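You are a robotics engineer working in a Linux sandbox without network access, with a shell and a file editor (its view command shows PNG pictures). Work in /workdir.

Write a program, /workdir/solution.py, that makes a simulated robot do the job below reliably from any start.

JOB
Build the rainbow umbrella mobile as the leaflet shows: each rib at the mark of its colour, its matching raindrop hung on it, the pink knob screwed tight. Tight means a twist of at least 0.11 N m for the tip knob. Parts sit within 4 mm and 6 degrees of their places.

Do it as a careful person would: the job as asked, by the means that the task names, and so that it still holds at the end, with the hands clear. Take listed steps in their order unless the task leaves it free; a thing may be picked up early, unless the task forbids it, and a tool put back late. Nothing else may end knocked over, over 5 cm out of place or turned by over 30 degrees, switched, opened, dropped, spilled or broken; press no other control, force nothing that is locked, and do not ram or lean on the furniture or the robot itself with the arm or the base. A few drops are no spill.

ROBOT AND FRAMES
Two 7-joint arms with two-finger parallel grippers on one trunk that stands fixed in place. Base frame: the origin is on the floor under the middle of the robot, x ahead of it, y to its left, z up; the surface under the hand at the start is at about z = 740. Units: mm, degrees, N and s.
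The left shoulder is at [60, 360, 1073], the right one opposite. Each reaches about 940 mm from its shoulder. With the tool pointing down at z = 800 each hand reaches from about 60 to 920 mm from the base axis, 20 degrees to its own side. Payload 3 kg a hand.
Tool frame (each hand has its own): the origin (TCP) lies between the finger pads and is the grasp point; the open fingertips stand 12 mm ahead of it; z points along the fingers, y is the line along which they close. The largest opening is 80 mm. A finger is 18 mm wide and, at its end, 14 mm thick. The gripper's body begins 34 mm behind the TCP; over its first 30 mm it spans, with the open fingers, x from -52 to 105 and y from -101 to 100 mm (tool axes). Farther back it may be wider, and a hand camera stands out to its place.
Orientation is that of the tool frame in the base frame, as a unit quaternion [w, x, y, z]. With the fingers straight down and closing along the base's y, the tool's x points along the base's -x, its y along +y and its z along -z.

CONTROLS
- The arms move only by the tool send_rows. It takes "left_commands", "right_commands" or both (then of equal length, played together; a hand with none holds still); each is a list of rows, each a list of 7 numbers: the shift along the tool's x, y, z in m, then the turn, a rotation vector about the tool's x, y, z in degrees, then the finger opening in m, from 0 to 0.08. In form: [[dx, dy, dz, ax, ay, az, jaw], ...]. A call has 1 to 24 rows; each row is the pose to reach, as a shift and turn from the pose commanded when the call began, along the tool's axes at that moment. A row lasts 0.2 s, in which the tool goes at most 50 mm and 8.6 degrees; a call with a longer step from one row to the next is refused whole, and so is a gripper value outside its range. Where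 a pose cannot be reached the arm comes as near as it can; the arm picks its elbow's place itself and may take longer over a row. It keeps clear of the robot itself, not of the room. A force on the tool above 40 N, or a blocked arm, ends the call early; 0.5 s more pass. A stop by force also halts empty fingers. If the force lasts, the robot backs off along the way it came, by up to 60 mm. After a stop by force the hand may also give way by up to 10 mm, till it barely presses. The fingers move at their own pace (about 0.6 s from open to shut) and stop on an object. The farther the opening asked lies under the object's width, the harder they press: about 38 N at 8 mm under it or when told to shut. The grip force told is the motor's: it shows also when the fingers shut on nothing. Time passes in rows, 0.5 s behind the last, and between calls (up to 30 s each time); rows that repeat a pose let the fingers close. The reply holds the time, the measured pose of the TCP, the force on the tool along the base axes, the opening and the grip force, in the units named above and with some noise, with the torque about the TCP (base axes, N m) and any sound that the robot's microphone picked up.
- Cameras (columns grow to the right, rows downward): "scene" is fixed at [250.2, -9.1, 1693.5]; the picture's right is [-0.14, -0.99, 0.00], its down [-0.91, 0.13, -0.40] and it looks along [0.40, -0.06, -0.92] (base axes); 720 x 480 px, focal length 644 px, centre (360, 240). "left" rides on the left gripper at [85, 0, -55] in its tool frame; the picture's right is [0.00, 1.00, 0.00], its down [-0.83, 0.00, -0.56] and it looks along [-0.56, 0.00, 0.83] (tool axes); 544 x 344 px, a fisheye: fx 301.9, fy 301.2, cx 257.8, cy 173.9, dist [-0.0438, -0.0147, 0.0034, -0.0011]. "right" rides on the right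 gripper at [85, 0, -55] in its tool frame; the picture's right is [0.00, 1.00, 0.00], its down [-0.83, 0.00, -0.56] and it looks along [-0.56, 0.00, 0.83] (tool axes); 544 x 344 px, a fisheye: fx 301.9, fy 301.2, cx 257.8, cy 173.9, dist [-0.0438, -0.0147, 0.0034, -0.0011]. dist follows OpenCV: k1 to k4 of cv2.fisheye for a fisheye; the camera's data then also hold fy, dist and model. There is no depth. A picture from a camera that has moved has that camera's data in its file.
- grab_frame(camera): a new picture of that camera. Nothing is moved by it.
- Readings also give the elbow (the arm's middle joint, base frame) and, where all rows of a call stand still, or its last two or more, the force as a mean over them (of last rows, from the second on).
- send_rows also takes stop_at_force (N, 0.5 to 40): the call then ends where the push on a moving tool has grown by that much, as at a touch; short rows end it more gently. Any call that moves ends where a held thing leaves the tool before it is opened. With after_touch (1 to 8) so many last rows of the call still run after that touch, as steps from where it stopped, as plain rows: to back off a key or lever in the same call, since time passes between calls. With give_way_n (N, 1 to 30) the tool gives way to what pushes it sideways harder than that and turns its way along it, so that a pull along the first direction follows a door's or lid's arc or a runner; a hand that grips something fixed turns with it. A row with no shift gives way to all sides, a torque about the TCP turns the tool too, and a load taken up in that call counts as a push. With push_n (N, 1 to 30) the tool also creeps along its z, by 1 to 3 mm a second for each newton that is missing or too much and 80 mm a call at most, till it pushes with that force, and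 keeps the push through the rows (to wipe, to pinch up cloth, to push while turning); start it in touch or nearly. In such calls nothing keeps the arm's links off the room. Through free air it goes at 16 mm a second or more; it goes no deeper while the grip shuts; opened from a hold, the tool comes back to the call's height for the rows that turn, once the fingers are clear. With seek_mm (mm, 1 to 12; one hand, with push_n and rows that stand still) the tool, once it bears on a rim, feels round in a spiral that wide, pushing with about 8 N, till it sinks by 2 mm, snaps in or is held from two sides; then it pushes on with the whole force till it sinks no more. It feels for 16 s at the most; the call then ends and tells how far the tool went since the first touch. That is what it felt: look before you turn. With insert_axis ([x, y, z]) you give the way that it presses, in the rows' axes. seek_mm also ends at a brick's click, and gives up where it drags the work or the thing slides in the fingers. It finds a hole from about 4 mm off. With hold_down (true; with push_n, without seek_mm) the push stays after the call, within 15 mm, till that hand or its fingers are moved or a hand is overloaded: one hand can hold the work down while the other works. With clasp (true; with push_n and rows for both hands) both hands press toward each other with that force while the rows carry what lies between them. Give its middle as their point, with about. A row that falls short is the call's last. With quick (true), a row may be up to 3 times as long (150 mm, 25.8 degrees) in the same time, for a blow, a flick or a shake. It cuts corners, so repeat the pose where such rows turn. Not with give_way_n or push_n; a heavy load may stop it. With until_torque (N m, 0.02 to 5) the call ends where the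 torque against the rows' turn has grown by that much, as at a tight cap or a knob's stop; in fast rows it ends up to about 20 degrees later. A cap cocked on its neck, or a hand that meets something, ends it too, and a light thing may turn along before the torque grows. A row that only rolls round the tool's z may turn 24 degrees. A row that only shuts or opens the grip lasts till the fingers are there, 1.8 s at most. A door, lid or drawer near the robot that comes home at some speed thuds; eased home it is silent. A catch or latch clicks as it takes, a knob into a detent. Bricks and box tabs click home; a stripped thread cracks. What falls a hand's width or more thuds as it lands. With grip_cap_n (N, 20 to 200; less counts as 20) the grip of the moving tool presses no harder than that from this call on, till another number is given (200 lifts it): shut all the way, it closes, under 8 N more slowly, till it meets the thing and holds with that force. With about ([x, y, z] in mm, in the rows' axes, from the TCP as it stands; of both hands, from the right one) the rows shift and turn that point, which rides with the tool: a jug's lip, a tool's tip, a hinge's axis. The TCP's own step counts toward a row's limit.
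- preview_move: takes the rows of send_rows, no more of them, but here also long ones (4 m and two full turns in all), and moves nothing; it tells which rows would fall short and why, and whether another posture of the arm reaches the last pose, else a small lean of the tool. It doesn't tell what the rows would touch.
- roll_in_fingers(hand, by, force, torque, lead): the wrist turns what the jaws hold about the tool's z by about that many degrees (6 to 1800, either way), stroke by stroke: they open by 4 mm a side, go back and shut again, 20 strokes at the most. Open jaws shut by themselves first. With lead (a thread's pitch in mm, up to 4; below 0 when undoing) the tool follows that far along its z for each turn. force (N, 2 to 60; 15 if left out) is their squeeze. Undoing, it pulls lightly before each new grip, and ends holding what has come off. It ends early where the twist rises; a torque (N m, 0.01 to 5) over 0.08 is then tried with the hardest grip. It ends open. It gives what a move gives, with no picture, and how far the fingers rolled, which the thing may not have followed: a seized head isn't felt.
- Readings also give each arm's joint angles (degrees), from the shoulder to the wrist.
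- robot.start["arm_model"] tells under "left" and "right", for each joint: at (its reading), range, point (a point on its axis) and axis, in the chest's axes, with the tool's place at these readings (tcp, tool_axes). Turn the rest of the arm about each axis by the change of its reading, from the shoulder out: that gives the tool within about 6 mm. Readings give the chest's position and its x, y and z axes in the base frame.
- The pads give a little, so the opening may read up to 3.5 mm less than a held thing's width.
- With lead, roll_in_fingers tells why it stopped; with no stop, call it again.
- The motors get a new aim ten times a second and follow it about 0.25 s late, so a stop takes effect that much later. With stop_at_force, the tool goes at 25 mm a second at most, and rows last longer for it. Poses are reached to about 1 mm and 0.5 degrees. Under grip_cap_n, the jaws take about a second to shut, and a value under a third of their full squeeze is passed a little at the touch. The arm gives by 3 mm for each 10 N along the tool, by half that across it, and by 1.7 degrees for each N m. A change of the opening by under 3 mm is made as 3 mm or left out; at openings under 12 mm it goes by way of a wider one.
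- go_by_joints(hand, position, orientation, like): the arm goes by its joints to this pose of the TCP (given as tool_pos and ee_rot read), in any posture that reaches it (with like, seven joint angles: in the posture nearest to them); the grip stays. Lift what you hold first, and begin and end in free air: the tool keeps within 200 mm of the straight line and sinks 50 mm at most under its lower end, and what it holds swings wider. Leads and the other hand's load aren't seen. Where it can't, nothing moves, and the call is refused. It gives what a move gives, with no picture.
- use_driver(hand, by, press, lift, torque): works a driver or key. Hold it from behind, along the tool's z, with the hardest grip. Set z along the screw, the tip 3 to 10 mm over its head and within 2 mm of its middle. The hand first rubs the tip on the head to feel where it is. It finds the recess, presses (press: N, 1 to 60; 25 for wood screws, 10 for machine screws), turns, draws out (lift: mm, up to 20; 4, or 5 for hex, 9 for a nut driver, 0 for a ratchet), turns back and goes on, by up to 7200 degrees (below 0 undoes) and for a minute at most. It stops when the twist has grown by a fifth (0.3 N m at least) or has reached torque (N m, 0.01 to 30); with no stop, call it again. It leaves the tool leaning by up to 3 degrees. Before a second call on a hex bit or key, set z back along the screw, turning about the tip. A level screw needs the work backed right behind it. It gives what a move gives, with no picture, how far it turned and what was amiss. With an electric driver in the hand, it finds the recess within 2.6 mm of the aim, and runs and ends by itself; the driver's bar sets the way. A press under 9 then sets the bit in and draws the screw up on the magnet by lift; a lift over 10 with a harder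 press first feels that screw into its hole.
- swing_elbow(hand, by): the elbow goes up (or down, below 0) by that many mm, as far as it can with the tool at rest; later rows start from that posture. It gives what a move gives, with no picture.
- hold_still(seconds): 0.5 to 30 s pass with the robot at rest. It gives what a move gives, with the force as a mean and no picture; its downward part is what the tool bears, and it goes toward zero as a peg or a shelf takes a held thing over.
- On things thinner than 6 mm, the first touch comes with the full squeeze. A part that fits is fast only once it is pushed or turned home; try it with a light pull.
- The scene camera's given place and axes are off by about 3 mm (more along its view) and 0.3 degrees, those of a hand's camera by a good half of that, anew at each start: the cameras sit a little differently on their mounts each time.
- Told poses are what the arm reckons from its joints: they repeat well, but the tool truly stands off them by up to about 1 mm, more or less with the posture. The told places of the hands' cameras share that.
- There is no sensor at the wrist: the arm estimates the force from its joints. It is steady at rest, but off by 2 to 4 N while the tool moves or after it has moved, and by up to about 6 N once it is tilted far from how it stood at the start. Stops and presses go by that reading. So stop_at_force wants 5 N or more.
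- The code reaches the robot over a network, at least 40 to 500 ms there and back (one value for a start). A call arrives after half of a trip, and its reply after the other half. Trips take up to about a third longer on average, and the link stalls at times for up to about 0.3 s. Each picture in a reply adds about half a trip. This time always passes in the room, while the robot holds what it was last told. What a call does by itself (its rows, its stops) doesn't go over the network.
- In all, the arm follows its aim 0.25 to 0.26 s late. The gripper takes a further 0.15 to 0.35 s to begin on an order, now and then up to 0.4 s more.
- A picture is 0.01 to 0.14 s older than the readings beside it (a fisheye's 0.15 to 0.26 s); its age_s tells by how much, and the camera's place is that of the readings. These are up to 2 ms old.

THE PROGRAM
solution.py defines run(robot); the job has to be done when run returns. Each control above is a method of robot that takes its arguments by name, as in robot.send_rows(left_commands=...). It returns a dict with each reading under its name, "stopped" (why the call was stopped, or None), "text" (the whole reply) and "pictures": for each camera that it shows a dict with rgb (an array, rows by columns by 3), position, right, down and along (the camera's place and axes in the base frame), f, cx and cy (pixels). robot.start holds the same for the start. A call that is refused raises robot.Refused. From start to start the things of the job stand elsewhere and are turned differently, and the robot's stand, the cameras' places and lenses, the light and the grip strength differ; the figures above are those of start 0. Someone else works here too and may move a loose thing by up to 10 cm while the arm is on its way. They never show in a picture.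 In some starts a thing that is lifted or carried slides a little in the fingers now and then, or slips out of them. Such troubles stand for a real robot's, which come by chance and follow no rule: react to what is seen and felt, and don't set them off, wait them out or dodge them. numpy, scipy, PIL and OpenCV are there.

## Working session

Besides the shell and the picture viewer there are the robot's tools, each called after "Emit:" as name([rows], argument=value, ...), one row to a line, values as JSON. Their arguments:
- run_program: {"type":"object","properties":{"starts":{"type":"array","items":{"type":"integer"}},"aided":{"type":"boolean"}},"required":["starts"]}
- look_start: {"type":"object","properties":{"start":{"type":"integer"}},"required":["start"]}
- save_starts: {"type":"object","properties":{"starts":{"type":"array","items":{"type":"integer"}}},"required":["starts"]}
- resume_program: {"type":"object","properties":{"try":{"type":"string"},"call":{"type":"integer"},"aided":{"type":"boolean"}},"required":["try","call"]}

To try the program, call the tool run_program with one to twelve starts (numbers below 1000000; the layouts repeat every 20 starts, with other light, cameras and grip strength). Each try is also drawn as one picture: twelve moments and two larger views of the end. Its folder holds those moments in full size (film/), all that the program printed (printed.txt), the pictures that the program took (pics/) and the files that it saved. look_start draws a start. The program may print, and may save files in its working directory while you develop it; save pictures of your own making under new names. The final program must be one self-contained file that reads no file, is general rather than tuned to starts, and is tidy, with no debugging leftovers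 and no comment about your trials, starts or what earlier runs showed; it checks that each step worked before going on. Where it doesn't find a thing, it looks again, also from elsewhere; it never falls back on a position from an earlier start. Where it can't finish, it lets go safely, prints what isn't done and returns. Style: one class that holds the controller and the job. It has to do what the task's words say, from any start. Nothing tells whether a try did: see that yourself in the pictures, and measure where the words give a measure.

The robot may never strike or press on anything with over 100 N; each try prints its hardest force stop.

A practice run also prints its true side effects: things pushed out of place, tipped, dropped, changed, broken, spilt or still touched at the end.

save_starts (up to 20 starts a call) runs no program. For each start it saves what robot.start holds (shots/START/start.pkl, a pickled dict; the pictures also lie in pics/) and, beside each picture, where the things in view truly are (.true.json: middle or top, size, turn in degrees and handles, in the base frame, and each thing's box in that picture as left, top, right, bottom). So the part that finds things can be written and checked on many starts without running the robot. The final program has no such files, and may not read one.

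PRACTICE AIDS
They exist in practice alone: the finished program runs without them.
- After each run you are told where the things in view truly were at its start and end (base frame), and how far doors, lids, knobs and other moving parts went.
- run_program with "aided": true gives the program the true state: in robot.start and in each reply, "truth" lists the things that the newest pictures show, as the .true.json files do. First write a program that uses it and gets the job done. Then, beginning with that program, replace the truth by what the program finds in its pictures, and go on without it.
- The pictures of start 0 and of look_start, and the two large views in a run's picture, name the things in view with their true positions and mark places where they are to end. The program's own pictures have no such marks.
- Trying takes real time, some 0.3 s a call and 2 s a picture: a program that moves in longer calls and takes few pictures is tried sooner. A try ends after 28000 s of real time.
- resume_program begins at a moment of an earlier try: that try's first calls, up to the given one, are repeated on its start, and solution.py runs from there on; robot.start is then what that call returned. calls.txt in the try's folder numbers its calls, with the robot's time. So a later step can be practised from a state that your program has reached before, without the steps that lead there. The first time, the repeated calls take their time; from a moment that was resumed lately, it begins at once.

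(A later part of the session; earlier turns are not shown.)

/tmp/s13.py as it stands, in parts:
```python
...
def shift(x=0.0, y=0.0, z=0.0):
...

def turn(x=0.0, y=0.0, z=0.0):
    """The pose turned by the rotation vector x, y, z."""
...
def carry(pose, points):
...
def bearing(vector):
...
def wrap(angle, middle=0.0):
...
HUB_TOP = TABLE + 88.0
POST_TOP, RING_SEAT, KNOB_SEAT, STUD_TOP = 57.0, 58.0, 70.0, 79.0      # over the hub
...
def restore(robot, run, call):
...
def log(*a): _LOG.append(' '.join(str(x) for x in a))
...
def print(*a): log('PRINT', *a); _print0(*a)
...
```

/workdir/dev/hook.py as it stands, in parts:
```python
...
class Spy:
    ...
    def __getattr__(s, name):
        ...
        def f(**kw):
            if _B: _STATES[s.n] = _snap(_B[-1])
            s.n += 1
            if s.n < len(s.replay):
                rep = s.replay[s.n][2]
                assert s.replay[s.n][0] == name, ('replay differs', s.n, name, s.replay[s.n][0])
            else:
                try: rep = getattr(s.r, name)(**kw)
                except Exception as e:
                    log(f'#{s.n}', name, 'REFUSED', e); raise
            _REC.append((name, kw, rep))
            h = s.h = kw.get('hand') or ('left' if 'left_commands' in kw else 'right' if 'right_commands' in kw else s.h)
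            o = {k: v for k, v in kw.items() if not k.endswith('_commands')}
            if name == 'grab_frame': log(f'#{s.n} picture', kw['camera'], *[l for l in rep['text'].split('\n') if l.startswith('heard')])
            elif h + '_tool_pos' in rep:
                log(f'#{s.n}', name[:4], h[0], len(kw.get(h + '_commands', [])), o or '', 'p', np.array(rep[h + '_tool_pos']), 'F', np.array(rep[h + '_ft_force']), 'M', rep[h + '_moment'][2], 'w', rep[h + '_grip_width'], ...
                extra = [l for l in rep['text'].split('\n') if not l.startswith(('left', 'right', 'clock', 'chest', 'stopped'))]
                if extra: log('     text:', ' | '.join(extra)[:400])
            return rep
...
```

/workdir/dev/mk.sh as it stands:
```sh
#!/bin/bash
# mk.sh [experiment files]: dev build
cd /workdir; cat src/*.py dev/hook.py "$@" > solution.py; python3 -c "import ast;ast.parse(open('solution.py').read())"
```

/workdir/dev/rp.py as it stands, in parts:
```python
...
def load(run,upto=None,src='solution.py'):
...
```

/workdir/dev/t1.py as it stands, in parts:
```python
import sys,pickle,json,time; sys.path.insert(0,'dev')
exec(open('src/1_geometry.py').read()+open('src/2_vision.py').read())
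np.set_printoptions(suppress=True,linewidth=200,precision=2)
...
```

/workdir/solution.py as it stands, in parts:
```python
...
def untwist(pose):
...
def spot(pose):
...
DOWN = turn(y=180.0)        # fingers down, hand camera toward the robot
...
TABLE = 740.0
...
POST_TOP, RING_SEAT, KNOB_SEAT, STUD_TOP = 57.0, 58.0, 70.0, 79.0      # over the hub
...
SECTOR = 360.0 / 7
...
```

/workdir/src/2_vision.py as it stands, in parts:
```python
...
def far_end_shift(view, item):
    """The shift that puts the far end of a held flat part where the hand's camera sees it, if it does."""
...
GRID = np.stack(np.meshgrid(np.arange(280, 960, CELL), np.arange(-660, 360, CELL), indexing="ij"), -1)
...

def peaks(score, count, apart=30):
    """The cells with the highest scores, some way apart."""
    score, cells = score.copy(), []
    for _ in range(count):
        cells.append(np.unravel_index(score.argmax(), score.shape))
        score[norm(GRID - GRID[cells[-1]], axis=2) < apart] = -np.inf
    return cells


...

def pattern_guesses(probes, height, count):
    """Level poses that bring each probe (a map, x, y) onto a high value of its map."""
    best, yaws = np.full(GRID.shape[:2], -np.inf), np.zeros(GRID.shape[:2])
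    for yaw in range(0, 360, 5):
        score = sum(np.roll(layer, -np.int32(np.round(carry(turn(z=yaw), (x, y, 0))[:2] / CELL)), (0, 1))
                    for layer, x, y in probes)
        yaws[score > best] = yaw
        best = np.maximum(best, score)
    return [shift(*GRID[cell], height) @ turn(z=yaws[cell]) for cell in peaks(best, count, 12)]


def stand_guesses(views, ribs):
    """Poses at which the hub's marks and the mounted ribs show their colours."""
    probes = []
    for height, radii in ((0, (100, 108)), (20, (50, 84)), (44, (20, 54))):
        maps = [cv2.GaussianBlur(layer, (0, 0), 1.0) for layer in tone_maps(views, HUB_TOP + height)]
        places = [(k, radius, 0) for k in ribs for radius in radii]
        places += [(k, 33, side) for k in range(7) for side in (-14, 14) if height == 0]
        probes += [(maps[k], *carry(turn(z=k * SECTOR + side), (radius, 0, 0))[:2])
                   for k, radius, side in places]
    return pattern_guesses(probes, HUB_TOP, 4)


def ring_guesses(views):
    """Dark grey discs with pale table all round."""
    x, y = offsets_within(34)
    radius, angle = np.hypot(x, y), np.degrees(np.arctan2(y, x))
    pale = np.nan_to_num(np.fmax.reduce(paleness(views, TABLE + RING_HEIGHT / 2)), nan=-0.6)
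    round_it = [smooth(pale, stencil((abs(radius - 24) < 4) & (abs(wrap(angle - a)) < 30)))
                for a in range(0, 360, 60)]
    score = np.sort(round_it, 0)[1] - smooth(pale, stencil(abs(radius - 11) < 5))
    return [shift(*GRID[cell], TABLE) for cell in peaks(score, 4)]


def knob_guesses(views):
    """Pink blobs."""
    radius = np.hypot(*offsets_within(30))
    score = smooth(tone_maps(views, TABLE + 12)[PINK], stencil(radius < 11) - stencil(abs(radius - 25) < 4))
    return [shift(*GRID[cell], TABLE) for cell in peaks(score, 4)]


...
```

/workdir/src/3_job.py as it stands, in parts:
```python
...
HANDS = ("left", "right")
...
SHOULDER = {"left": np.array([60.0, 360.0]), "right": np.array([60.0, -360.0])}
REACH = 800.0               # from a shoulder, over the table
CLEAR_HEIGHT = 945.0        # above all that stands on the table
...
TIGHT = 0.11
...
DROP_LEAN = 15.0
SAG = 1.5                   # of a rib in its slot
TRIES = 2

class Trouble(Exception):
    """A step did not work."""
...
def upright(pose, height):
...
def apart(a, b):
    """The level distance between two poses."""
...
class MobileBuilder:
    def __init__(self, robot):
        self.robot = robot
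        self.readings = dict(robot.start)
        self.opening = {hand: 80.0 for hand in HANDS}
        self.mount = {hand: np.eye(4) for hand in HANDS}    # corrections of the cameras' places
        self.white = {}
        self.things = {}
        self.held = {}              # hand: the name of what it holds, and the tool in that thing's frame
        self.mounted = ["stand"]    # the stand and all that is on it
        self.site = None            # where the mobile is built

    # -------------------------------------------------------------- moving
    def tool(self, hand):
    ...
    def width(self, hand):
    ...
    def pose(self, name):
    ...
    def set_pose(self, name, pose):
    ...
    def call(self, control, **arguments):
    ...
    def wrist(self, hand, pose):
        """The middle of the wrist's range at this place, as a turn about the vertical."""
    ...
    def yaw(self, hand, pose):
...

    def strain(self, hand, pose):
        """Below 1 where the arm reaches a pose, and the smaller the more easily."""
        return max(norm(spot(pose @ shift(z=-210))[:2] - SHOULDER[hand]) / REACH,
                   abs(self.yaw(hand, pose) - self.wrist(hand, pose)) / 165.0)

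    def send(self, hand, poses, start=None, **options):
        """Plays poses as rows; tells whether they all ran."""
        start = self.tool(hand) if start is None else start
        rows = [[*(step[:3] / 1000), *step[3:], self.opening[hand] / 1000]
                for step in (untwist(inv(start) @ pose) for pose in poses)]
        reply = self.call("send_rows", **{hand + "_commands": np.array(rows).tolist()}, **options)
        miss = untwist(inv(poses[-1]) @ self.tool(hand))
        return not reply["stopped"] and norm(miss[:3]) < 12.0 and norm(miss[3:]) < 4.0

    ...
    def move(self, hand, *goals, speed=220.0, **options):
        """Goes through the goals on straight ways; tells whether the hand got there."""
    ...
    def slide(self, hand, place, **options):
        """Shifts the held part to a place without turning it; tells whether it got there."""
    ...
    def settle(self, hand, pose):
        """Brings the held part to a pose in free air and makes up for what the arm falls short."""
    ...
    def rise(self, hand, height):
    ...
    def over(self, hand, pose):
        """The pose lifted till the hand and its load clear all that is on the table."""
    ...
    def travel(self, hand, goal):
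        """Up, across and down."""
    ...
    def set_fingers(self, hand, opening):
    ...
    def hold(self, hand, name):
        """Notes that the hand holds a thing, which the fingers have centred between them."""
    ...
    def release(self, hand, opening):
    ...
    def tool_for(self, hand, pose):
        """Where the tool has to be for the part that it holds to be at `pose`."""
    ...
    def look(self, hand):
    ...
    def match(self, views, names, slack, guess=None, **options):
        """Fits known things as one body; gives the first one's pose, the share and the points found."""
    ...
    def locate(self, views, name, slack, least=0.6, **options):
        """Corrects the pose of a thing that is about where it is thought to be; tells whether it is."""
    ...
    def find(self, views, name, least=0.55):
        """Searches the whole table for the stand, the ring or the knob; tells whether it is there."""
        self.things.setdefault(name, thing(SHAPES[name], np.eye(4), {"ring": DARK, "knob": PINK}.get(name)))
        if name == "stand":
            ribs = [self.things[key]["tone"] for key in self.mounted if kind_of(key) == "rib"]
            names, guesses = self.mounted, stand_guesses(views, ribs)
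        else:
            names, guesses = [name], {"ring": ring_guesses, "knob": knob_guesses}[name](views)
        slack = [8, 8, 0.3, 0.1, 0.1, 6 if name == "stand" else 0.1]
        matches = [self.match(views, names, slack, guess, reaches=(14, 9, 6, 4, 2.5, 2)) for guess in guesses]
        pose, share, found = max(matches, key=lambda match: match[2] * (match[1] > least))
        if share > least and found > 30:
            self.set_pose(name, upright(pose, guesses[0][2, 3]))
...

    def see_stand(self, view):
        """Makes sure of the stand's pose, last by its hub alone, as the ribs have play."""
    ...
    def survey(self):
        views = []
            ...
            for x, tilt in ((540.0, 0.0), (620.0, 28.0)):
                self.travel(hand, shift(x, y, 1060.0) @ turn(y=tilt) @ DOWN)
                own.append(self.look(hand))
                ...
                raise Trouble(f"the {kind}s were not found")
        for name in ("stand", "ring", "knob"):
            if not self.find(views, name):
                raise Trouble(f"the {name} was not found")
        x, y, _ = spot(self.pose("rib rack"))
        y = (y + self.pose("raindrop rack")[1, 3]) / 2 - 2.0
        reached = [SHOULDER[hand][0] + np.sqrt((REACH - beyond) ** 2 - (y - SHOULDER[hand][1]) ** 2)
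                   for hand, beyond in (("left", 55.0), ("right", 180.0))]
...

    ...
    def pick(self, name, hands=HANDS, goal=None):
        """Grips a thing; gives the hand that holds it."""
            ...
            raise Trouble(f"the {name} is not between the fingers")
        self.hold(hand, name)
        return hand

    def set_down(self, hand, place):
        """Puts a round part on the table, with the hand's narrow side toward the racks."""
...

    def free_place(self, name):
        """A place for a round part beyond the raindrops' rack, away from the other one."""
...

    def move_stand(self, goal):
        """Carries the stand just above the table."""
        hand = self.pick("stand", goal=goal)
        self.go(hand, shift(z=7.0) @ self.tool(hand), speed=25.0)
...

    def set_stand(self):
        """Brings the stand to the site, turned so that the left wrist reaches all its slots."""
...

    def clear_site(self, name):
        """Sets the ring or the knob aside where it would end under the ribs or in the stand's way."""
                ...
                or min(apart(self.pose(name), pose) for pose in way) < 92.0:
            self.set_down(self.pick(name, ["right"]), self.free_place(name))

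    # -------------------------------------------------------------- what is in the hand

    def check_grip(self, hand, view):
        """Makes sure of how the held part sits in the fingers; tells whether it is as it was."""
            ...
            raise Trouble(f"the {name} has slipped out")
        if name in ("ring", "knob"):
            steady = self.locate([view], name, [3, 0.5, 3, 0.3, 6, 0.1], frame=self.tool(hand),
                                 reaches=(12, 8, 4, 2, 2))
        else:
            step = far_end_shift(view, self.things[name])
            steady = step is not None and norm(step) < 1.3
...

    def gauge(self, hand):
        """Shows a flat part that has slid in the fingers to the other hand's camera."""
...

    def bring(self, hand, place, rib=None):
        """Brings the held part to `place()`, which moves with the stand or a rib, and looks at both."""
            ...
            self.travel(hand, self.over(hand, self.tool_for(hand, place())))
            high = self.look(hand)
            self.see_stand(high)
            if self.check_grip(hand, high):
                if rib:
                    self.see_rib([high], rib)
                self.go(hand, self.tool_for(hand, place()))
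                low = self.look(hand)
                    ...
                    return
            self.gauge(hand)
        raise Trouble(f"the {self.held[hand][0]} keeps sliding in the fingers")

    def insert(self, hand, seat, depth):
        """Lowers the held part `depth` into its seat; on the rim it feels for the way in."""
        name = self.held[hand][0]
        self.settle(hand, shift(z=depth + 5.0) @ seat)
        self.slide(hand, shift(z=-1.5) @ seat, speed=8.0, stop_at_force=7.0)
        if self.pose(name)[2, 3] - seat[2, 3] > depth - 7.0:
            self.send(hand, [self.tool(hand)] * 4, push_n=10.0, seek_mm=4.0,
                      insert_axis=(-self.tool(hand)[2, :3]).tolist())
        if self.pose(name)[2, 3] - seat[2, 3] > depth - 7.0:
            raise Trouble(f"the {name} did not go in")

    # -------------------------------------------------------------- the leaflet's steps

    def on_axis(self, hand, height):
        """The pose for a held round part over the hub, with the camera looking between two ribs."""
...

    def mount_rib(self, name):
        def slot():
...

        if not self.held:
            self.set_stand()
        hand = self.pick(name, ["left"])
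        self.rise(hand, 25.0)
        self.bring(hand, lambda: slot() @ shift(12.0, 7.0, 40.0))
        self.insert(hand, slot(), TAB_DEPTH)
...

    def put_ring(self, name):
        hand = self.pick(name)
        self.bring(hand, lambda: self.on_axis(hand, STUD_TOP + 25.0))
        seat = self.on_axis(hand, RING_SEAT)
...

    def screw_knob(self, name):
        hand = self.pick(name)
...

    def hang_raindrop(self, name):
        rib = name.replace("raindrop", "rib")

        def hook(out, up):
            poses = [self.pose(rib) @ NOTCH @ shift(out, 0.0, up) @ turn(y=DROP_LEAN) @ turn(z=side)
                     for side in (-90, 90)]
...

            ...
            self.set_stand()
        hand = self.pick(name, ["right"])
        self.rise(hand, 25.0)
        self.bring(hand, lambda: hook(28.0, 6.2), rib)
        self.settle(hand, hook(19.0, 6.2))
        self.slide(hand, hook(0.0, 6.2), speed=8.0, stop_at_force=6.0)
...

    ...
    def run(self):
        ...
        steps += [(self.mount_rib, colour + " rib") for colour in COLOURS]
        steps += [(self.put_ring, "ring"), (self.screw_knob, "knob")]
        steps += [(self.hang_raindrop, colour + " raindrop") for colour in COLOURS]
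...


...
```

```bash
cd /workdir && cat > dev/ed.py <<'E'
class Ed:
    def __init__(s,p): s.p=p; s.s=open(p).read()
    def rep(s,a,b,new):
        i=s.s.index(a); j=s.s.index(b,i) if b else len(s.s); s.s=s.s[:i]+new+s.s[j:]
    def sub(s,a,b):
        assert s.s.count(a)==1,(a,s.s.count(a)); s.s=s.s.replace(a,b)
    def save(s): open(s.p,'w').write(s.s)
E
python3 - <<'E'
import sys; sys.path.insert(0,'dev')
from ed import Ed
e=Ed('src/3_job.py')
e.sub('REACH = 800.0               # from a shoulder, over the table','SHOULDER_HEIGHT = 1073.0\nREACH = 722.0               # from a shoulder to its wrist')
e.rep('    def strain(self, hand, pose):','    def send(','''    def strain(self, hand, pose):
        """Below 1 where the arm reaches a pose, and the smaller the more easily."""
        x, y, z = carry(inv(pose @ shift(z=-210.0)), [*SHOULDER[hand], SHOULDER_HEIGHT])
        return max(np.hypot(np.hypot(x, y) - 88.0, z) / REACH,
                   abs(self.yaw(hand, pose) - self.wrist(hand, pose)) / 165.0)

''')
e.rep('        reached = [SHOULDER[hand][0]','        self.site =','''        reached = [SHOULDER[hand][0] + np.sqrt(farthest ** 2 - (y - SHOULDER[hand][1]) ** 2)
                   for hand, farthest in (("left", 726.0), ("right", 595.0))]
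''')
e.rep('    def bring(self, hand, place, rib=None):','            high = self.look','''    def bring(self, hand, way, rib=None):
        """Brings the held part down along the poses `way()`, which move with the stand or a rib."""
        for _ in range(3):
            self.travel(hand, self.over(hand, self.tool_for(hand, way()[0])))
''')
e.sub('self.go(hand, self.tool_for(hand, place()))','self.go(hand, *(self.tool_for(hand, pose) for pose in way()))')
e.sub('lambda: slot() @ shift(12.0, 7.0, 40.0))','lambda: [slot() @ shift(12.0, 7.0, 40.0)])')
e.s=e.s.replace('lambda: self.on_axis(hand, STUD_TOP + 25.0))','lambda: [self.on_axis(hand, STUD_TOP + 25.0)])')
e.sub('def hook(out, up):','def hook(out, up, tilt=DROP_LEAN):')
e.sub('@ turn(y=DROP_LEAN) @','@ turn(y=tilt) @')
e.sub('lambda: hook(28.0, 6.2), rib)','lambda: [hook(32.0, 12.0, 0.0), hook(24.0, 6.2)], rib)')
e.save()
E
cat > dev/x5.py <<'E'

def experiment(robot):
    b = restore(robot, '012_start109', 190); h = 'right'
    b.things['ring']['pose'] = upright(b.pose('stand'), HUB_TOP + 57); b.mounted += ['ring', 'knob']
    def go(a, **kw):
        y0 = bearing(b.tool(h)[:3, 0]); n = max(2, int(abs(a) / 3))
        b.send(h, [b.tool(h) @ turn(z=a * (k + 1) / n) for k in range(n)], **kw)
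        m = b.readings[h + '_moment'][2]; f = b.readings[h + '_ft_force'][2]; st = b.readings['stopped']
        b.look(h)
        log('YAW', a, kw, 'turned %.1f' % wrap(y0 - bearing(b.tool(h)[:3, 0])), 'M', m, 'Fz', f, 'z', b.tool(h)[2, 3], bool(st), [(t['centre'], t['yaw']) for t in b.readings.get('truth', []) if 'stand' in t['name']])
    for t in (0.05, 0.1, 0.15, 0.2):
        go(-30, until_torque=t); go(30, until_torque=t)
    go(-40)
    b.set_fingers(h, 0.0)
    for t in (0.1, 0.15, 0.2, 0.25, 0.3, 0.4):
        go(21, until_torque=t)
    b.set_fingers(h, 42.0); go(-70); go(-70); b.set_fingers(h, 0.0)
    for t in (0.2, 0.3, 0.4, 0.5, 0.7, 1.0):
        go(24, until_torque=t, push_n=15.0)
    b.set_fingers(h, 42.0)
    b.rise(h, 60.0); b.look(h)
E
dev/mk.sh dev/x5.py
```

```text
(no output)
```

Emit:
resume_program(try="012_start109", call=190, aided=true)

```text
start 109: the program ran to its end; ended at 600 s after 52 calls; force stops 1, the hardest at 40 N; side effects: none; picture: runs/014_start109/film.png
truly, at the start (base frame, mm): mobile stand middle [647.0, -72.0, 824.0], turned 136.0 degrees; umbrella rib middle [545.0, 183.0, 779.0], turned 90.0 degrees; raindrop pendant middle [650.0, -287.0, 784.0], turned -90.0 degrees; umbrella rib middle [650.0, 183.0, 779.0], turned 90.0 degrees; raindrop pendant middle [714.0, -287.0, 784.0], turned -90.0 degrees; umbrella rib middle [755.0, 183.0, 779.0], turned 90.0 degrees; raindrop pendant middle [554.0, -223.0, 784.0], turned -90.0 degrees; umbrella rib middle [615.0, 183.0, 779.0], turned 90.0 degrees; raindrop pendant middle [618.0, -223.0, 784.0], turned -90.0 degrees; umbrella rib middle [720.0, 183.0, 779.0], turned 90.0 degrees; raindrop pendant middle [682.0, -223.0, 784.0],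 turned -90.0 degrees; umbrella rib middle [580.0, 183.0, 779.0], turned 90.0 degrees; raindrop pendant middle [746.0, -223.0, 784.0], turned -90.0 degrees; umbrella rib middle [685.0, 183.0, 779.0], turned 90.0 degrees; raindrop pendant middle [586.0, -287.0, 784.0], turned -90.0 degrees; crown ring middle [797.0, 49.0, 746.0], turned -55.0 degrees
truly, at the end (base frame, mm): mobile stand middle [587.0, -20.0, 824.0], turned 73.0 degrees; umbrella rib middle [525.0, -30.0, 849.0], turned -172.0 degrees; raindrop pendant middle [650.0, -287.0, 784.0], turned -90.0 degrees; umbrella rib middle [555.0, -74.0, 850.0], turned -120.0 degrees; raindrop pendant middle [714.0, -287.0, 784.0], turned -90.0 degrees; umbrella rib middle [609.0, -78.0, 850.0], turned -69.0 degrees; raindrop pendant middle [554.0, -223.0, 784.0], turned -90.0 degrees; umbrella rib middle [646.0, -39.0, 850.0], turned -18.0 degrees; raindrop pendant middle [618.0, -223.0, 784.0], turned -90.0 degrees; umbrella rib middle [638.0, 14.0, 850.0], turned 33.0 degrees; raindrop pendant middle [682.0, -223.0, 784.0], turned -90.0 degrees; umbrella rib middle [591.0, 42.0, 850.0], turned 86.0 degrees; raindrop pendant middle [746.0, -223.0, 784.0], turned -90.0 degrees; umbrella rib middle [541.0, 22.0, 850.0], turned 137.0 degrees; raindrop pendant middle [586.0, -287.0, 784.0], turned -90.0 degrees; crown ring middle [587.0, -20.0, 892.0], turned 131.0 degrees
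```

```bash
cd /workdir && grep -E "YAW|text|Trace|Error|REFUSED|heard" runs/014_start109/log.txt | cut -c1-200
```

```text
YAW -30 {'until_torque': 0.05} turned -4.9 M 0.13 Fz 0.3 z 916.0 True [([589.0, -42.0, 824.0], 122.0)]
YAW 30 {'until_torque': 0.05} turned 0.3 M -0.09 Fz 0.3 z 916.0 True [([589.0, -42.0, 824.0], 122.0)]
YAW -30 {'until_torque': 0.1} turned -9.1 M 0.11 Fz 0.5 z 915.9 True [([589.0, -43.0, 824.0], 123.0)]
YAW 30 {'until_torque': 0.1} turned 1.1 M -0.06 Fz 0.5 z 915.9 True [([588.0, -43.0, 824.0], 124.0)]
YAW -30 {'until_torque': 0.15} turned -3.5 M 0.03 Fz -0.3 z 915.9 True [([589.0, -43.0, 824.0], 125.0)]
YAW 30 {'until_torque': 0.15} turned 1.1 M -0.16 Fz 1.1 z 915.9 True [([589.0, -43.0, 824.0], 125.0)]
YAW -30 {'until_torque': 0.2} turned -30.3 M 0.15 Fz -0.3 z 916.0 False [([589.0, -44.0, 824.0], 125.0)]
YAW 30 {'until_torque': 0.2} turned 29.8 M 0.19 Fz -0.6 z 916.0 False [([589.0, -43.0, 824.0], 124.0)]
YAW -40 {} turned -39.6 M 0.02 Fz 0.2 z 916.2 False [([589.0, -43.0, 824.0], 125.0)]
YAW 21 {'until_torque': 0.1} turned 8.8 M 0.08 Fz 0.1 z 916.0 True [([589.0, -44.0, 824.0], 125.0)]
YAW 21 {'until_torque': 0.15} turned 21.0 M -0.05 Fz 0.1 z 915.9 False [([589.0, -44.0, 824.0], 124.0)]
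YAW 21 {'until_torque': 0.2} turned 5.6 M -0.08 Fz -0.2 z 915.9 True [([589.0, -44.0, 824.0], 124.0)]
YAW 21 {'until_torque': 0.25} turned 5.8 M -0.12 Fz -0.5 z 915.9 True [([589.0, -44.0, 824.0], 124.0)]
YAW 21 {'until_torque': 0.3} turned 19.9 M 0.2 Fz 0.3 z 915.9 False [([588.0, -43.0, 824.0], 109.0)]
YAW 21 {'until_torque': 0.4} turned 21.5 M 0.09 Fz -0.8 z 915.9 False [([587.0, -43.0, 824.0], 90.0)]
YAW -70 {} turned -70.0 M -0.03 Fz -0.1 z 916.3 False [([586.0, -42.0, 824.0], 90.0)]
YAW -70 {} turned -69.9 M -0.04 Fz 0.5 z 915.8 False [([586.0, -42.0, 824.0], 90.0)]
YAW 24 {'until_torque': 0.2, 'push_n': 15.0} turned 1.3 M -0.11 Fz -1.1 z 915.9 True [([586.0, -43.0, 824.0], 91.0)]
YAW 24 {'until_torque': 0.3, 'push_n': 15.0} turned 2.6 M -0.07 Fz 1.5 z 916.0 True [([586.0, -42.0, 824.0], 92.0)]
YAW 24 {'until_torque': 0.4, 'push_n': 15.0} turned 23.4 M 0.33 Fz 15.7 z 915.8 False [([585.0, -42.0, 824.0], 91.0)]
YAW 24 {'until_torque': 0.5, 'push_n': 15.0} turned 24.3 M 0.06 Fz 15.7 z 912.1 False [([583.0, -38.0, 824.0], 87.0)]
YAW 24 {'until_torque': 0.7, 'push_n': 15.0} turned 23.5 M 0.13 Fz 13.9 z 911.1 False [([584.0, -30.0, 824.0], 77.0)]
     text: stops so far: 1, the hardest at 40 N
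YAW 24 {'until_torque': 1.0, 'push_n': 15.0} turned 19.8 M -0.03 Fz 0.6 z 911.3 True [([587.0, -20.0, 824.0], 73.0)]
     text: stops so far: 1, the hardest at 40 N
     text: stops so far: 1, the hardest at 40 N
```

```bash
cd /workdir && awk '/===== put_ring/,/===== hang_raindrop red/' runs/012_start100/log.txt | cut -c1-190 | head -72; python3 - <<'E'
import pickle
rec=pickle.load(open('runs/012_start100/rec.pkl','rb'))
for i in range(150,190):
    if rec[i][0]=='grab_frame': print(i,[(t['name'],t['centre'],t['tilt']) for t in rec[i][2]['truth'] if 'rib' not in t['name'] and 'drop' not in t['name'] and 'leaf' not in t['name']])
E
```

```text
===== put_ring ring
#145 send l 16  p [ 339.1  400.5 1128.3] F [-0.2 -1.4  0.4] M -0.11 w 15.8 t 284.4 
#146 send r 13  p [ 430.3 -221.6  804.9] F [-0.8  0.   0.8] M -0.13 w 49.8 t 287.8 
#147 picture right
   fit93 ring 8 x1 v1 d [-2.79 -1.35 -0.05 -0.   -0.   -0.  ] share 0.98 n 80 at [ 428.  -223.2  740.    -0.    -0.    -0. ]
#148 send r 13 {'stop_at_force': 8.0} p [ 428.  -224.1  754. ] F [-0.1  2.   1.7] M -0.04 w 49.8 t 291.4 
#149 send r 2  p [ 428.  -224.1  754. ] F [-0.1  2.   1.7] M -0.05 w 35.6 t 292.9 
#150 send r 19  p [547.8 -36.5 959.5] F [-0.2  2.6  1. ] M -0.06 w 35.6 t 297.4 
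#151 picture right
   fit94 stand None x8 v1 d [-0.23  2.16  0.93 -0.06 -0.   -0.11] share 0.69 n 545 at [ 549.8  -38.3  828.9 -122.4   -0.    -0.1]
   fit95 stand None x1 v1 d [ 0.19  0.5  -0.05  0.    0.   -0.01] share 0.69 n 24 at [ 550.1  -38.7  828.9 -122.4   -0.    -0.1]
   fit96 ring 8 x1 v1 d [ 0.24  0.48  1.13 -0.05  0.18 -0.  ] share 0.75 n 49 at [547.3 -36.7 958.4 -96.6  -0.4 179.8]
#152 send r 3  p [549.8 -38.4 948.7] F [-0.7  3.5  1.2] M 0.0 w 35.6 t 299.2 
#153 picture right
   fit97 stand None x8 v1 d [ 0.06 -0.22  0.93 -0.07 -0.01 -0.02] share 0.70 n 529 at [ 549.6  -38.2  828.9 -122.4   -0.    -0.1]
   fit98 stand None x1 v1 d [ 0.09  0.09 -0.02 -0.    0.    0.05] share 0.65 n 20 at [ 549.6  -38.4  828.9 -122.4   -0.    -0.1]
   fit99 ring 8 x1 v1 d [-0.08  0.68 -0.16 -0.08  0.04  0.  ] share 0.69 n 45 at [ 549.1  -38.2  948.9  -96.8    0.1 -179.6]
#154 send r 4  p [549.5 -38.  928.4] F [0.5 1.5 1.1] M 0.01 w 35.6 t 301.3 
#155 send r 20 {'stop_at_force': 7.0} p [549.3 -37.3 900.9] F [0.4 1.  3.1] M -0.05 w 35.6 t 306.0 
#156 send r 2  p [549.3 -37.3 900.8] F [0.7 0.6 2.1] M -0.06 w 49.5 t 307.6 
#157 send r 6  p [549.4 -37.8 951.2] F [0.6 0.8 0.3] M -0.06 w 49.5 t 309.5 
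#158 picture right
   fit100 stand None x8 v1 d [-0.78 -0.25  0.55  0.03  0.04  0.22] share 0.74 n 538 at [ 549.8  -37.4  828.5 -122.2    0.     0. ]
   fit101 stand None x1 v1 d [ 0.2   0.52 -0.04 -0.    0.    0.19] share 0.63 n 19 at [ 550.1  -37.9  828.5 -122.     0.     0. ]
   fit102 ring 8 x1 v1 d [ 0.22  0.46 -0.15 -0.54  0.06 -0.  ] share 0.47 n 36 at [549.2 -38.  886.8  83.3   0.1  -0.5]
PRINT ring: the ring does not lie on the ribs
#159 send r 15  p [ 338.8 -399.7 1129.8] F [0.  1.8 1. ] M -0.06 w 49.5 t 313.7 
#160 send l 16  p [547.4 -38.  948.9] F [ 0.3 -0.9  0.8] M 0.05 w 49.8 t 317.6 
#161 picture left
   fit103 ring 8 x1 v1 d [ 0.31  0.64  0.04  0.   -0.    0.  ] share 0.47 n 35 at [548.7 -37.1 885.9  83.7  -0.1   0.1]
   fit104 ring 8 x1 v1 d [-1.19  4.9   0.01 -0.   -0.   -0.  ] share 0.55 n 16 at [568.8 362.9 740.   -0.   -0.   -0. ]
   fit105 ring 8 x1 v1 d [-11.02   3.68  -0.02  -0.     0.    -0.  ] share 0.23 n 7 at [695.  -66.3 740.   -0.    0.   -0. ]
   fit106 ring 8 x1 v1 d [-6.03  1.9  -0.02  0.   -0.   -0.  ] share 0.00 n 0 at [ 710.  -242.1  740.    -0.    -0.     0. ]
   fit107 ring 8 x1 v1 d [-1.31  3.61 -0.01  0.    0.   -0.  ] share 0.00 n 0 at [ 684.7 -306.4  740.    -0.     0.     0. ]
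#162 send l 19  p [570.2 363.2 880.3] F [-0.2 -1.5  0.5] M 0.05 w 49.5 t 322.4 STOP stopped in row 17 (left hand): the force on the tool passed its limit at 40 N (the reading
     text: stops so far: 1, the hardest at 40 N
PRINT ring: the left hand did not get where it should
#163 send l 2  p [570.2 363.3 880.4] F [ 0.3 -1.  -0.3] M 0.03 w 57.8 t 323.8 
     text: stops so far: 1, the hardest at 40 N
#164 send l 9  p [570.6 363.2 959.4] F [ 0.4 -0.5 -0.1] M -0.06 w 57.8 t 326.4 
     text: stops so far: 1, the hardest at 40 N
===== screw_knob knob
#165 send l 9  p [ 339.9  400.7 1130.8] F [ 0.  -0.3  0.6] M -0.02 w 57.8 t 328.9 
     text: stops so far: 1, the hardest at 40 N
#166 send r 14  p [ 539.6 -431.4  806.3] F [0.2 2.6 0.3] M -0.03 w 38.6 t 332.5 
     text: stops so far: 1, the hardest at 40 N
#167 picture right
   fit108 knob 7 x1 v1 d [ 0.55  2.82 -0.11 -0.   -0.   -0.  ] share 0.75 n 57 at [ 537.  -430.7  739.9   89.9   -0.    -0. ]
#168 send r 13 {'stop_at_force': 8.0} p [ 537.8 -430.6  755.7] F [-0.1  0.4  2.2] M -0.05 w 38.6 t 336.1 
     text: stops so far: 1, the hardest at 40 N
#169 send r 2  p [ 537.7 -430.6  755.7] F [-0.1  0.4  2.2] M -0.04 w 25.1 t 337.6 
     text: stops so far: 1, the hardest at 40 N
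#170 send r 19  p [550.1 -36.5 960.2] F [ 0.8  2.2 -0.2] M 0.07 w 25.1 t 342.1 
     text: stops so far: 1, the hardest at 40 N
#171 picture right
   fit109 stand None x8 v1 d [ 0.39  0.31  0.76 -0.05 -0.02 -0.22] share 0.60 n 484 at [ 549.9  -37.9  828.8 -122.4   -0.    -0.1]
   fit110 stand None x1 v1 d [ 0.75  0.51 -0.1  -0.    0.    0.03] share 0.71 n 25 at [ 549.9  -38.8  828.7 -122.4   -0.    -0.1]
   fit111 knob 7 x1 v1 d [-1.97  0.27  2.13  0.   -0.77  0.  ] share 0.64 n 39 at [ 550.1  -34.5  958.1  -96.6    0.7 -179.9]
#172 send r 3  p [549.4 -39.5 950.6] F [1.1 1.4 0.4] M -0.05 w 25.1 t 343.9 
     text: stops so far: 1, the hardest at 40 N
#173 picture right
   fit112 stand None x8 v1 d [ 0.24 -0.16  0.92 -0.08 -0.03 -0.03] share 0.64 n 495 at [ 549.6  -38.   828.9 -122.5   -0.    -0.1]
   fit113 stand None x1 v1 d [-0.07  0.36 -0.02  0.    0.    0.05] share 0.68 n 21 at [ 549.9  -38.2  828.9 -122.4   -0.    -0.1]
   fit114 knob 7 x1 v1 d [ 0.13  0.5  -0.19 -0.03  0.85 -0.  ] share 0.63 n 38 at [ 548.9  -39.6  950.8  -96.8   -1.5 -180. ]
#174 send r 4  p [549.6 -39.8 931.4] F [-0.5  1.4  2.8] M -0.03 w 25.1 t 345.8 
     text: stops so far: 1, the hardest at 40 N
#175 send r 3  p [549.1 -38.8 931.7] F [0.4 0.8 2.5] M -0.02 w 25.1 t 347.2 
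     text: stops so far: 1, the hardest at 40 N
#176 send r 3  p [549.1 -38.7 931.6] F [ 1.7  1.9 -0.2] M -0.07 w 25.1 t 348.6 
     text: stops so far: 1, the hardest at 40 N
#177 send r 17 {'stop_at_force': 6.0} p [550.4 -38.6 922.8] F [0.5 0.2 3.1] M 0.01 w 25.1 t 351.9 STOP stopped in row 13 (right hand): the force on the tool changed by as much as was asked; 
     text: stops so far: 1, the hardest at 40 N
151 [('mobile stand', [550.0, -37.0, 824.0], 0), ('crown ring', [548.0, -36.0, 951.0], 1)]
153 [('mobile stand', [550.0, -37.0, 824.0], 0), ('crown ring', [550.0, -37.0, 941.0], 0)]
158 [('mobile stand', [550.0, -37.0, 824.0], 0), ('crown ring', [549.0, -37.0, 893.0], 0)]
161 [('mobile stand', [550.0, -37.0, 824.0], 0), ('crown ring', [549.0, -37.0, 893.0], 0)]
167 [('mobile stand', [550.0, -37.0, 824.0], 0), ('crown ring', [549.0, -37.0, 893.0], 0)]
171 [('mobile stand', [550.0, -37.0, 824.0], 0), ('crown ring', [549.0, -37.0, 893.0], 0)]
173 [('mobile stand', [550.0, -37.0, 824.0], 0), ('crown ring', [549.0, -37.0, 893.0], 0)]
179 [('mobile stand', [550.0, -37.0, 824.0], 0), ('crown ring', [549.0, -36.0, 893.0], 0)]
189 [('mobile stand', [550.0, -37.0, 824.0], 0), ('crown ring', [551.0, -37.0, 893.0], 0)]
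```

```bash
cd /workdir && python3 - <<'E'
import sys; sys.path.insert(0,'dev')
from ed import Ed
e=Ed('src/2_vision.py')
e.sub('def pattern_guesses(probes, height, count):','def pattern_guesses(probes, height, area):')
e.sub('for cell in peaks(best, count, 12)]','for cell in peaks(best, 4, area, 12)]')
e.sub('def stand_guesses(views, ribs):','def stand_guesses(views, area, ribs):')
e.sub('pattern_guesses(probes, HUB_TOP, 4)','pattern_guesses(probes, HUB_TOP, area)')
e.sub('def ring_guesses(views):','def ring_guesses(views, area):')
e.sub('def knob_guesses(views):','def knob_guesses(views, area):')
e.s=e.s.replace('for cell in peaks(score, 4)]','for cell in peaks(score, 4, area)]')
e.sub('def peaks(score, count, apart=30):','def peaks(score, count, area=True, apart=30):')
e.sub('score, cells = score.copy(), []','score, cells = np.where(area, score, -np.inf), []')
e.save()
e=Ed('src/3_job.py')
e.sub('stand_guesses(views, ribs)','stand_guesses(views, self.area, ribs)')
e.sub('[name](views)','[name](views, self.area)')
e.sub('''        self.site = None            # where the mobile is built
''','''        self.area = None            # the cells of the table round the racks
        self.site = None            # where the mobile is built
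        self.taken_from = {}
''')
e.sub('''        for name in ("stand", "ring", "knob"):
            if not self.find(views, name):
                raise Trouble(f"the {name} was not found")
        x, y, _ = spot(self.pose("rib rack"))
        y = (y + self.pose("raindrop rack")[1, 3]) / 2 - 2.0
''','''        x, left, right = self.pose("rib rack")[0, 3], self.pose("rib rack")[1, 3], self.pose("raindrop rack")[1, 3]
        self.area = ((GRID > (x - 200.0, right - 290.0)) & (GRID < (x + 280.0, left + 150.0))).all(2)
        for name in ("stand", "ring", "knob"):
            if not self.find(views, name):
                raise Trouble(f"the {name} was not found")
        y = (left + right) / 2 - 2.0
''')
e.sub('''        self.hold(hand, name)
        return hand
''','''        self.taken_from[name] = self.tool(hand)
        self.hold(hand, name)
        return hand
''')
e.rep('    def set_down(self, hand, place):','    def free_place(','''    def set_down(self, hand, tool):
        """Puts a round part on the table, with the tool at about this pose."""
        name = self.held[hand][0]
        self.travel(hand, shift(z=15.0) @ tool)
        self.check_width(hand)
        self.move(hand, shift(z=-1.0) @ tool, speed=15.0, stop_at_force=7.0)
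        self.release(hand, self.width(hand) + 14.0)
        self.set_pose(name, upright(self.pose(name), TABLE))

''')
e.sub('''            self.set_down(self.pick(name, ["right"]), self.free_place(name))
''','''            hand = self.pick(name, ["right"])
            self.set_down(hand, shift(*spot(self.free_place(name))[:2], self.taken_from[name][2, 3])
                          @ turn(z=90.0) @ DOWN)
''')
e.sub('hand = self.pick("stand", goal=goal)','hand = self.pick("stand", [hand for hand in HANDS if hand not in self.held], goal)')
e.rep('    def check_grip(self, hand, view):','    def gauge(','''    def check_width(self, hand):
        if self.width(hand) < 1.5:
            raise Trouble(f"the {self.held[hand][0]} has slipped out")

    def check_grip(self, hand, view):
        """Tells whether the held part sits in the fingers as it did."""
        self.check_width(hand)
        name, tool = self.held[hand][0], self.tool(hand)
        if name in ("ring", "knob"):
            pose, share, _ = self.match([view], [name], [4, 0.5, 0.2, 0.3, 6, 0.1], frame=tool,
                                        reaches=(12, 8, 4, 2, 2))
            step = untwist(inv(tool) @ pose @ self.held[hand][1])
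            return share > 0.4 and abs(step[0]) < 3.0 and abs(step[4]) < 4.0
        step = far_end_shift(view, self.things[name])
        if step is None or norm(step) > 1.3:
            return False
        self.set_pose(name, shift(*step) @ self.pose(name))
        self.hold(hand, name)
        return True

''')
e.sub('''            self.see_stand(high)
''','''            self.see_stand(high)
            if self.stand_error() is not None:
                raise Trouble("the stand has been moved")
''')
e.sub('''            self.gauge(hand)
        raise Trouble(f"the {self.held[hand][0]} keeps sliding in the fingers")''','''            if name in ("ring", "knob"):
                self.set_down(hand, self.taken_from[name])
                break
            self.gauge(hand)
        raise Trouble(f"the {name} slid in the fingers")''')
e.sub('''which move with the stand or a rib."""
''','''which move with the stand or a rib."""
        name = self.held[hand][0]
''')
e.rep('    def set_stand(self):','    def clear_site(','''    def stand_error(self):
        """The turn that the stand lacks for the left wrist to reach all slots; None if it stands well."""
        stand = self.pose("stand")
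        error = (self.wrist("left", self.site) - bearing(stand[:3, 0])) % SECTOR - SECTOR / 2
        error *= len(self.mounted) < 8
        return None if apart(stand, self.site) < 18.0 and abs(error) < 9.0 else error

    def set_stand(self):
        for _ in range(3):
            if self.stand_error() is None:
                return
            self.move_stand(self.site @ turn(z=bearing(self.pose("stand")[:3, 0]) + self.stand_error()))
        raise Trouble("the stand does not get to its place")

''')
e.rep('    def insert(self, hand, seat, depth):','    # -------------------------------------------------------------- the leaflet','''    def insert(self, hand, seat, depth):
        """Lowers the held part `depth` into its seat; on the rim it feels for the way in."""
        name, enough = self.held[hand][0], seat[2, 3] + depth / 2
        self.settle(hand, shift(z=depth + 5.0) @ seat)
        self.slide(hand, shift(z=-2.0) @ seat, speed=6.0, stop_at_force=7.0)
        if self.pose(name)[2, 3] > enough:
            self.send(hand, [self.tool(hand)] * 4, push_n=10.0, seek_mm=4.0,
                      insert_axis=(-self.tool(hand)[2, :3]).tolist())
        self.check_width(hand)
        if self.pose(name)[2, 3] > enough:
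            raise Trouble(f"the {name} did not go in")

''')
e.s=e.s.replace('''        if not self.held:
            self.set_stand()
''','''        self.set_stand()
''')
e.sub('''    def put_ring(self, name):
''','''    def put_ring(self, name):
        self.set_stand()
''')
e.rep('    def screw_knob(self, name):','    def hang_raindrop(','''    def start_knob(self, name):
        self.set_stand()
        hand = self.pick(name)
        self.bring(hand, lambda: [self.on_axis(hand, STUD_TOP + 25.0)])
        self.insert(hand, self.on_axis(hand, STUD_TOP - 3.0), 3.0)
        del self.held[hand]
        self.call("roll_in_fingers", hand=hand, by=360, force=15.0, lead=1.2)
        self.opening[hand] = 42.0
        self.rise(hand, 45.0)
        view = self.look(hand)
        self.see_stand(view)
        if not self.locate([view], name, [1, 1, 3, 1, 1, 0.1], 0.4, reaches=(10, 6, 4, 2, 2),
                           guess=self.pose("stand") @ shift(z=STUD_TOP - 4.0)):
            raise Trouble("the knob is not on the stud")
        self.mounted.append(name)

    def tighten_knob(self, name):
        """Turns the knob home and on till the whole stand turns along, which takes well over TIGHT."""
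        hand = min(HANDS, key=lambda hand: apart(self.tool(hand), self.site))
        self.opening[hand] = 42.0
        for _ in range(8):
            before = self.pose("stand")
            grip = shift(*spot(before)[:2], HUB_TOP + KNOB_SEAT + 18.0) \\
                @ turn(z=self.wrist(hand, before) + 25.0) @ DOWN
            self.go(hand, shift(z=45.0) @ grip)
            self.go(hand, grip, speed=25.0, stop_at_force=8.0)
            home = self.call("roll_in_fingers", hand=hand, by=720, force=15.0, torque=2 * TIGHT, lead=1.2)["stopped"]
            if home:
                self.go(hand, shift(*(spot(self.tool(hand)) - spot(grip))[:2], -1.5) @ grip)
                self.set_fingers(hand, 0.0)
                self.move(hand, *(self.tool(hand) @ turn(z=angle) for angle in range(10, 51, 10)))
                self.set_fingers(hand, 42.0)
            self.rise(hand, 45.0)
            view = self.look(hand)
            self.see_stand(view)
            self.locate([view], name, [0.5, 0.5, 3, 0.3, 0.3, 0.1], 0.4, reaches=(10, 6, 4, 2, 2))
            turned = -untwist(inv(before) @ self.pose("stand"))[5]
            if home and turned > 15.0 and self.pose(name)[2, 3] < HUB_TOP + KNOB_SEAT + 3.0:
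                return
        raise Trouble("the knob does not get tight")

''')
e.sub('(self.screw_knob, "knob")]','(self.start_knob, "knob"), (self.tighten_knob, "knob")]')
e.sub('TRIES = 2','TRIES = 3')
e.save()
e=Ed('dev/hook.py')
e.sub("'chest', 'stopped'))]","'chest', 'stopped', 'stops so far'))]")
e.save()
E
dev/mk.sh; cp solution.py /tmp/s15.py; python3 -m pyflakes solution.py 2>/dev/null | head
```

```text
(no output)
```

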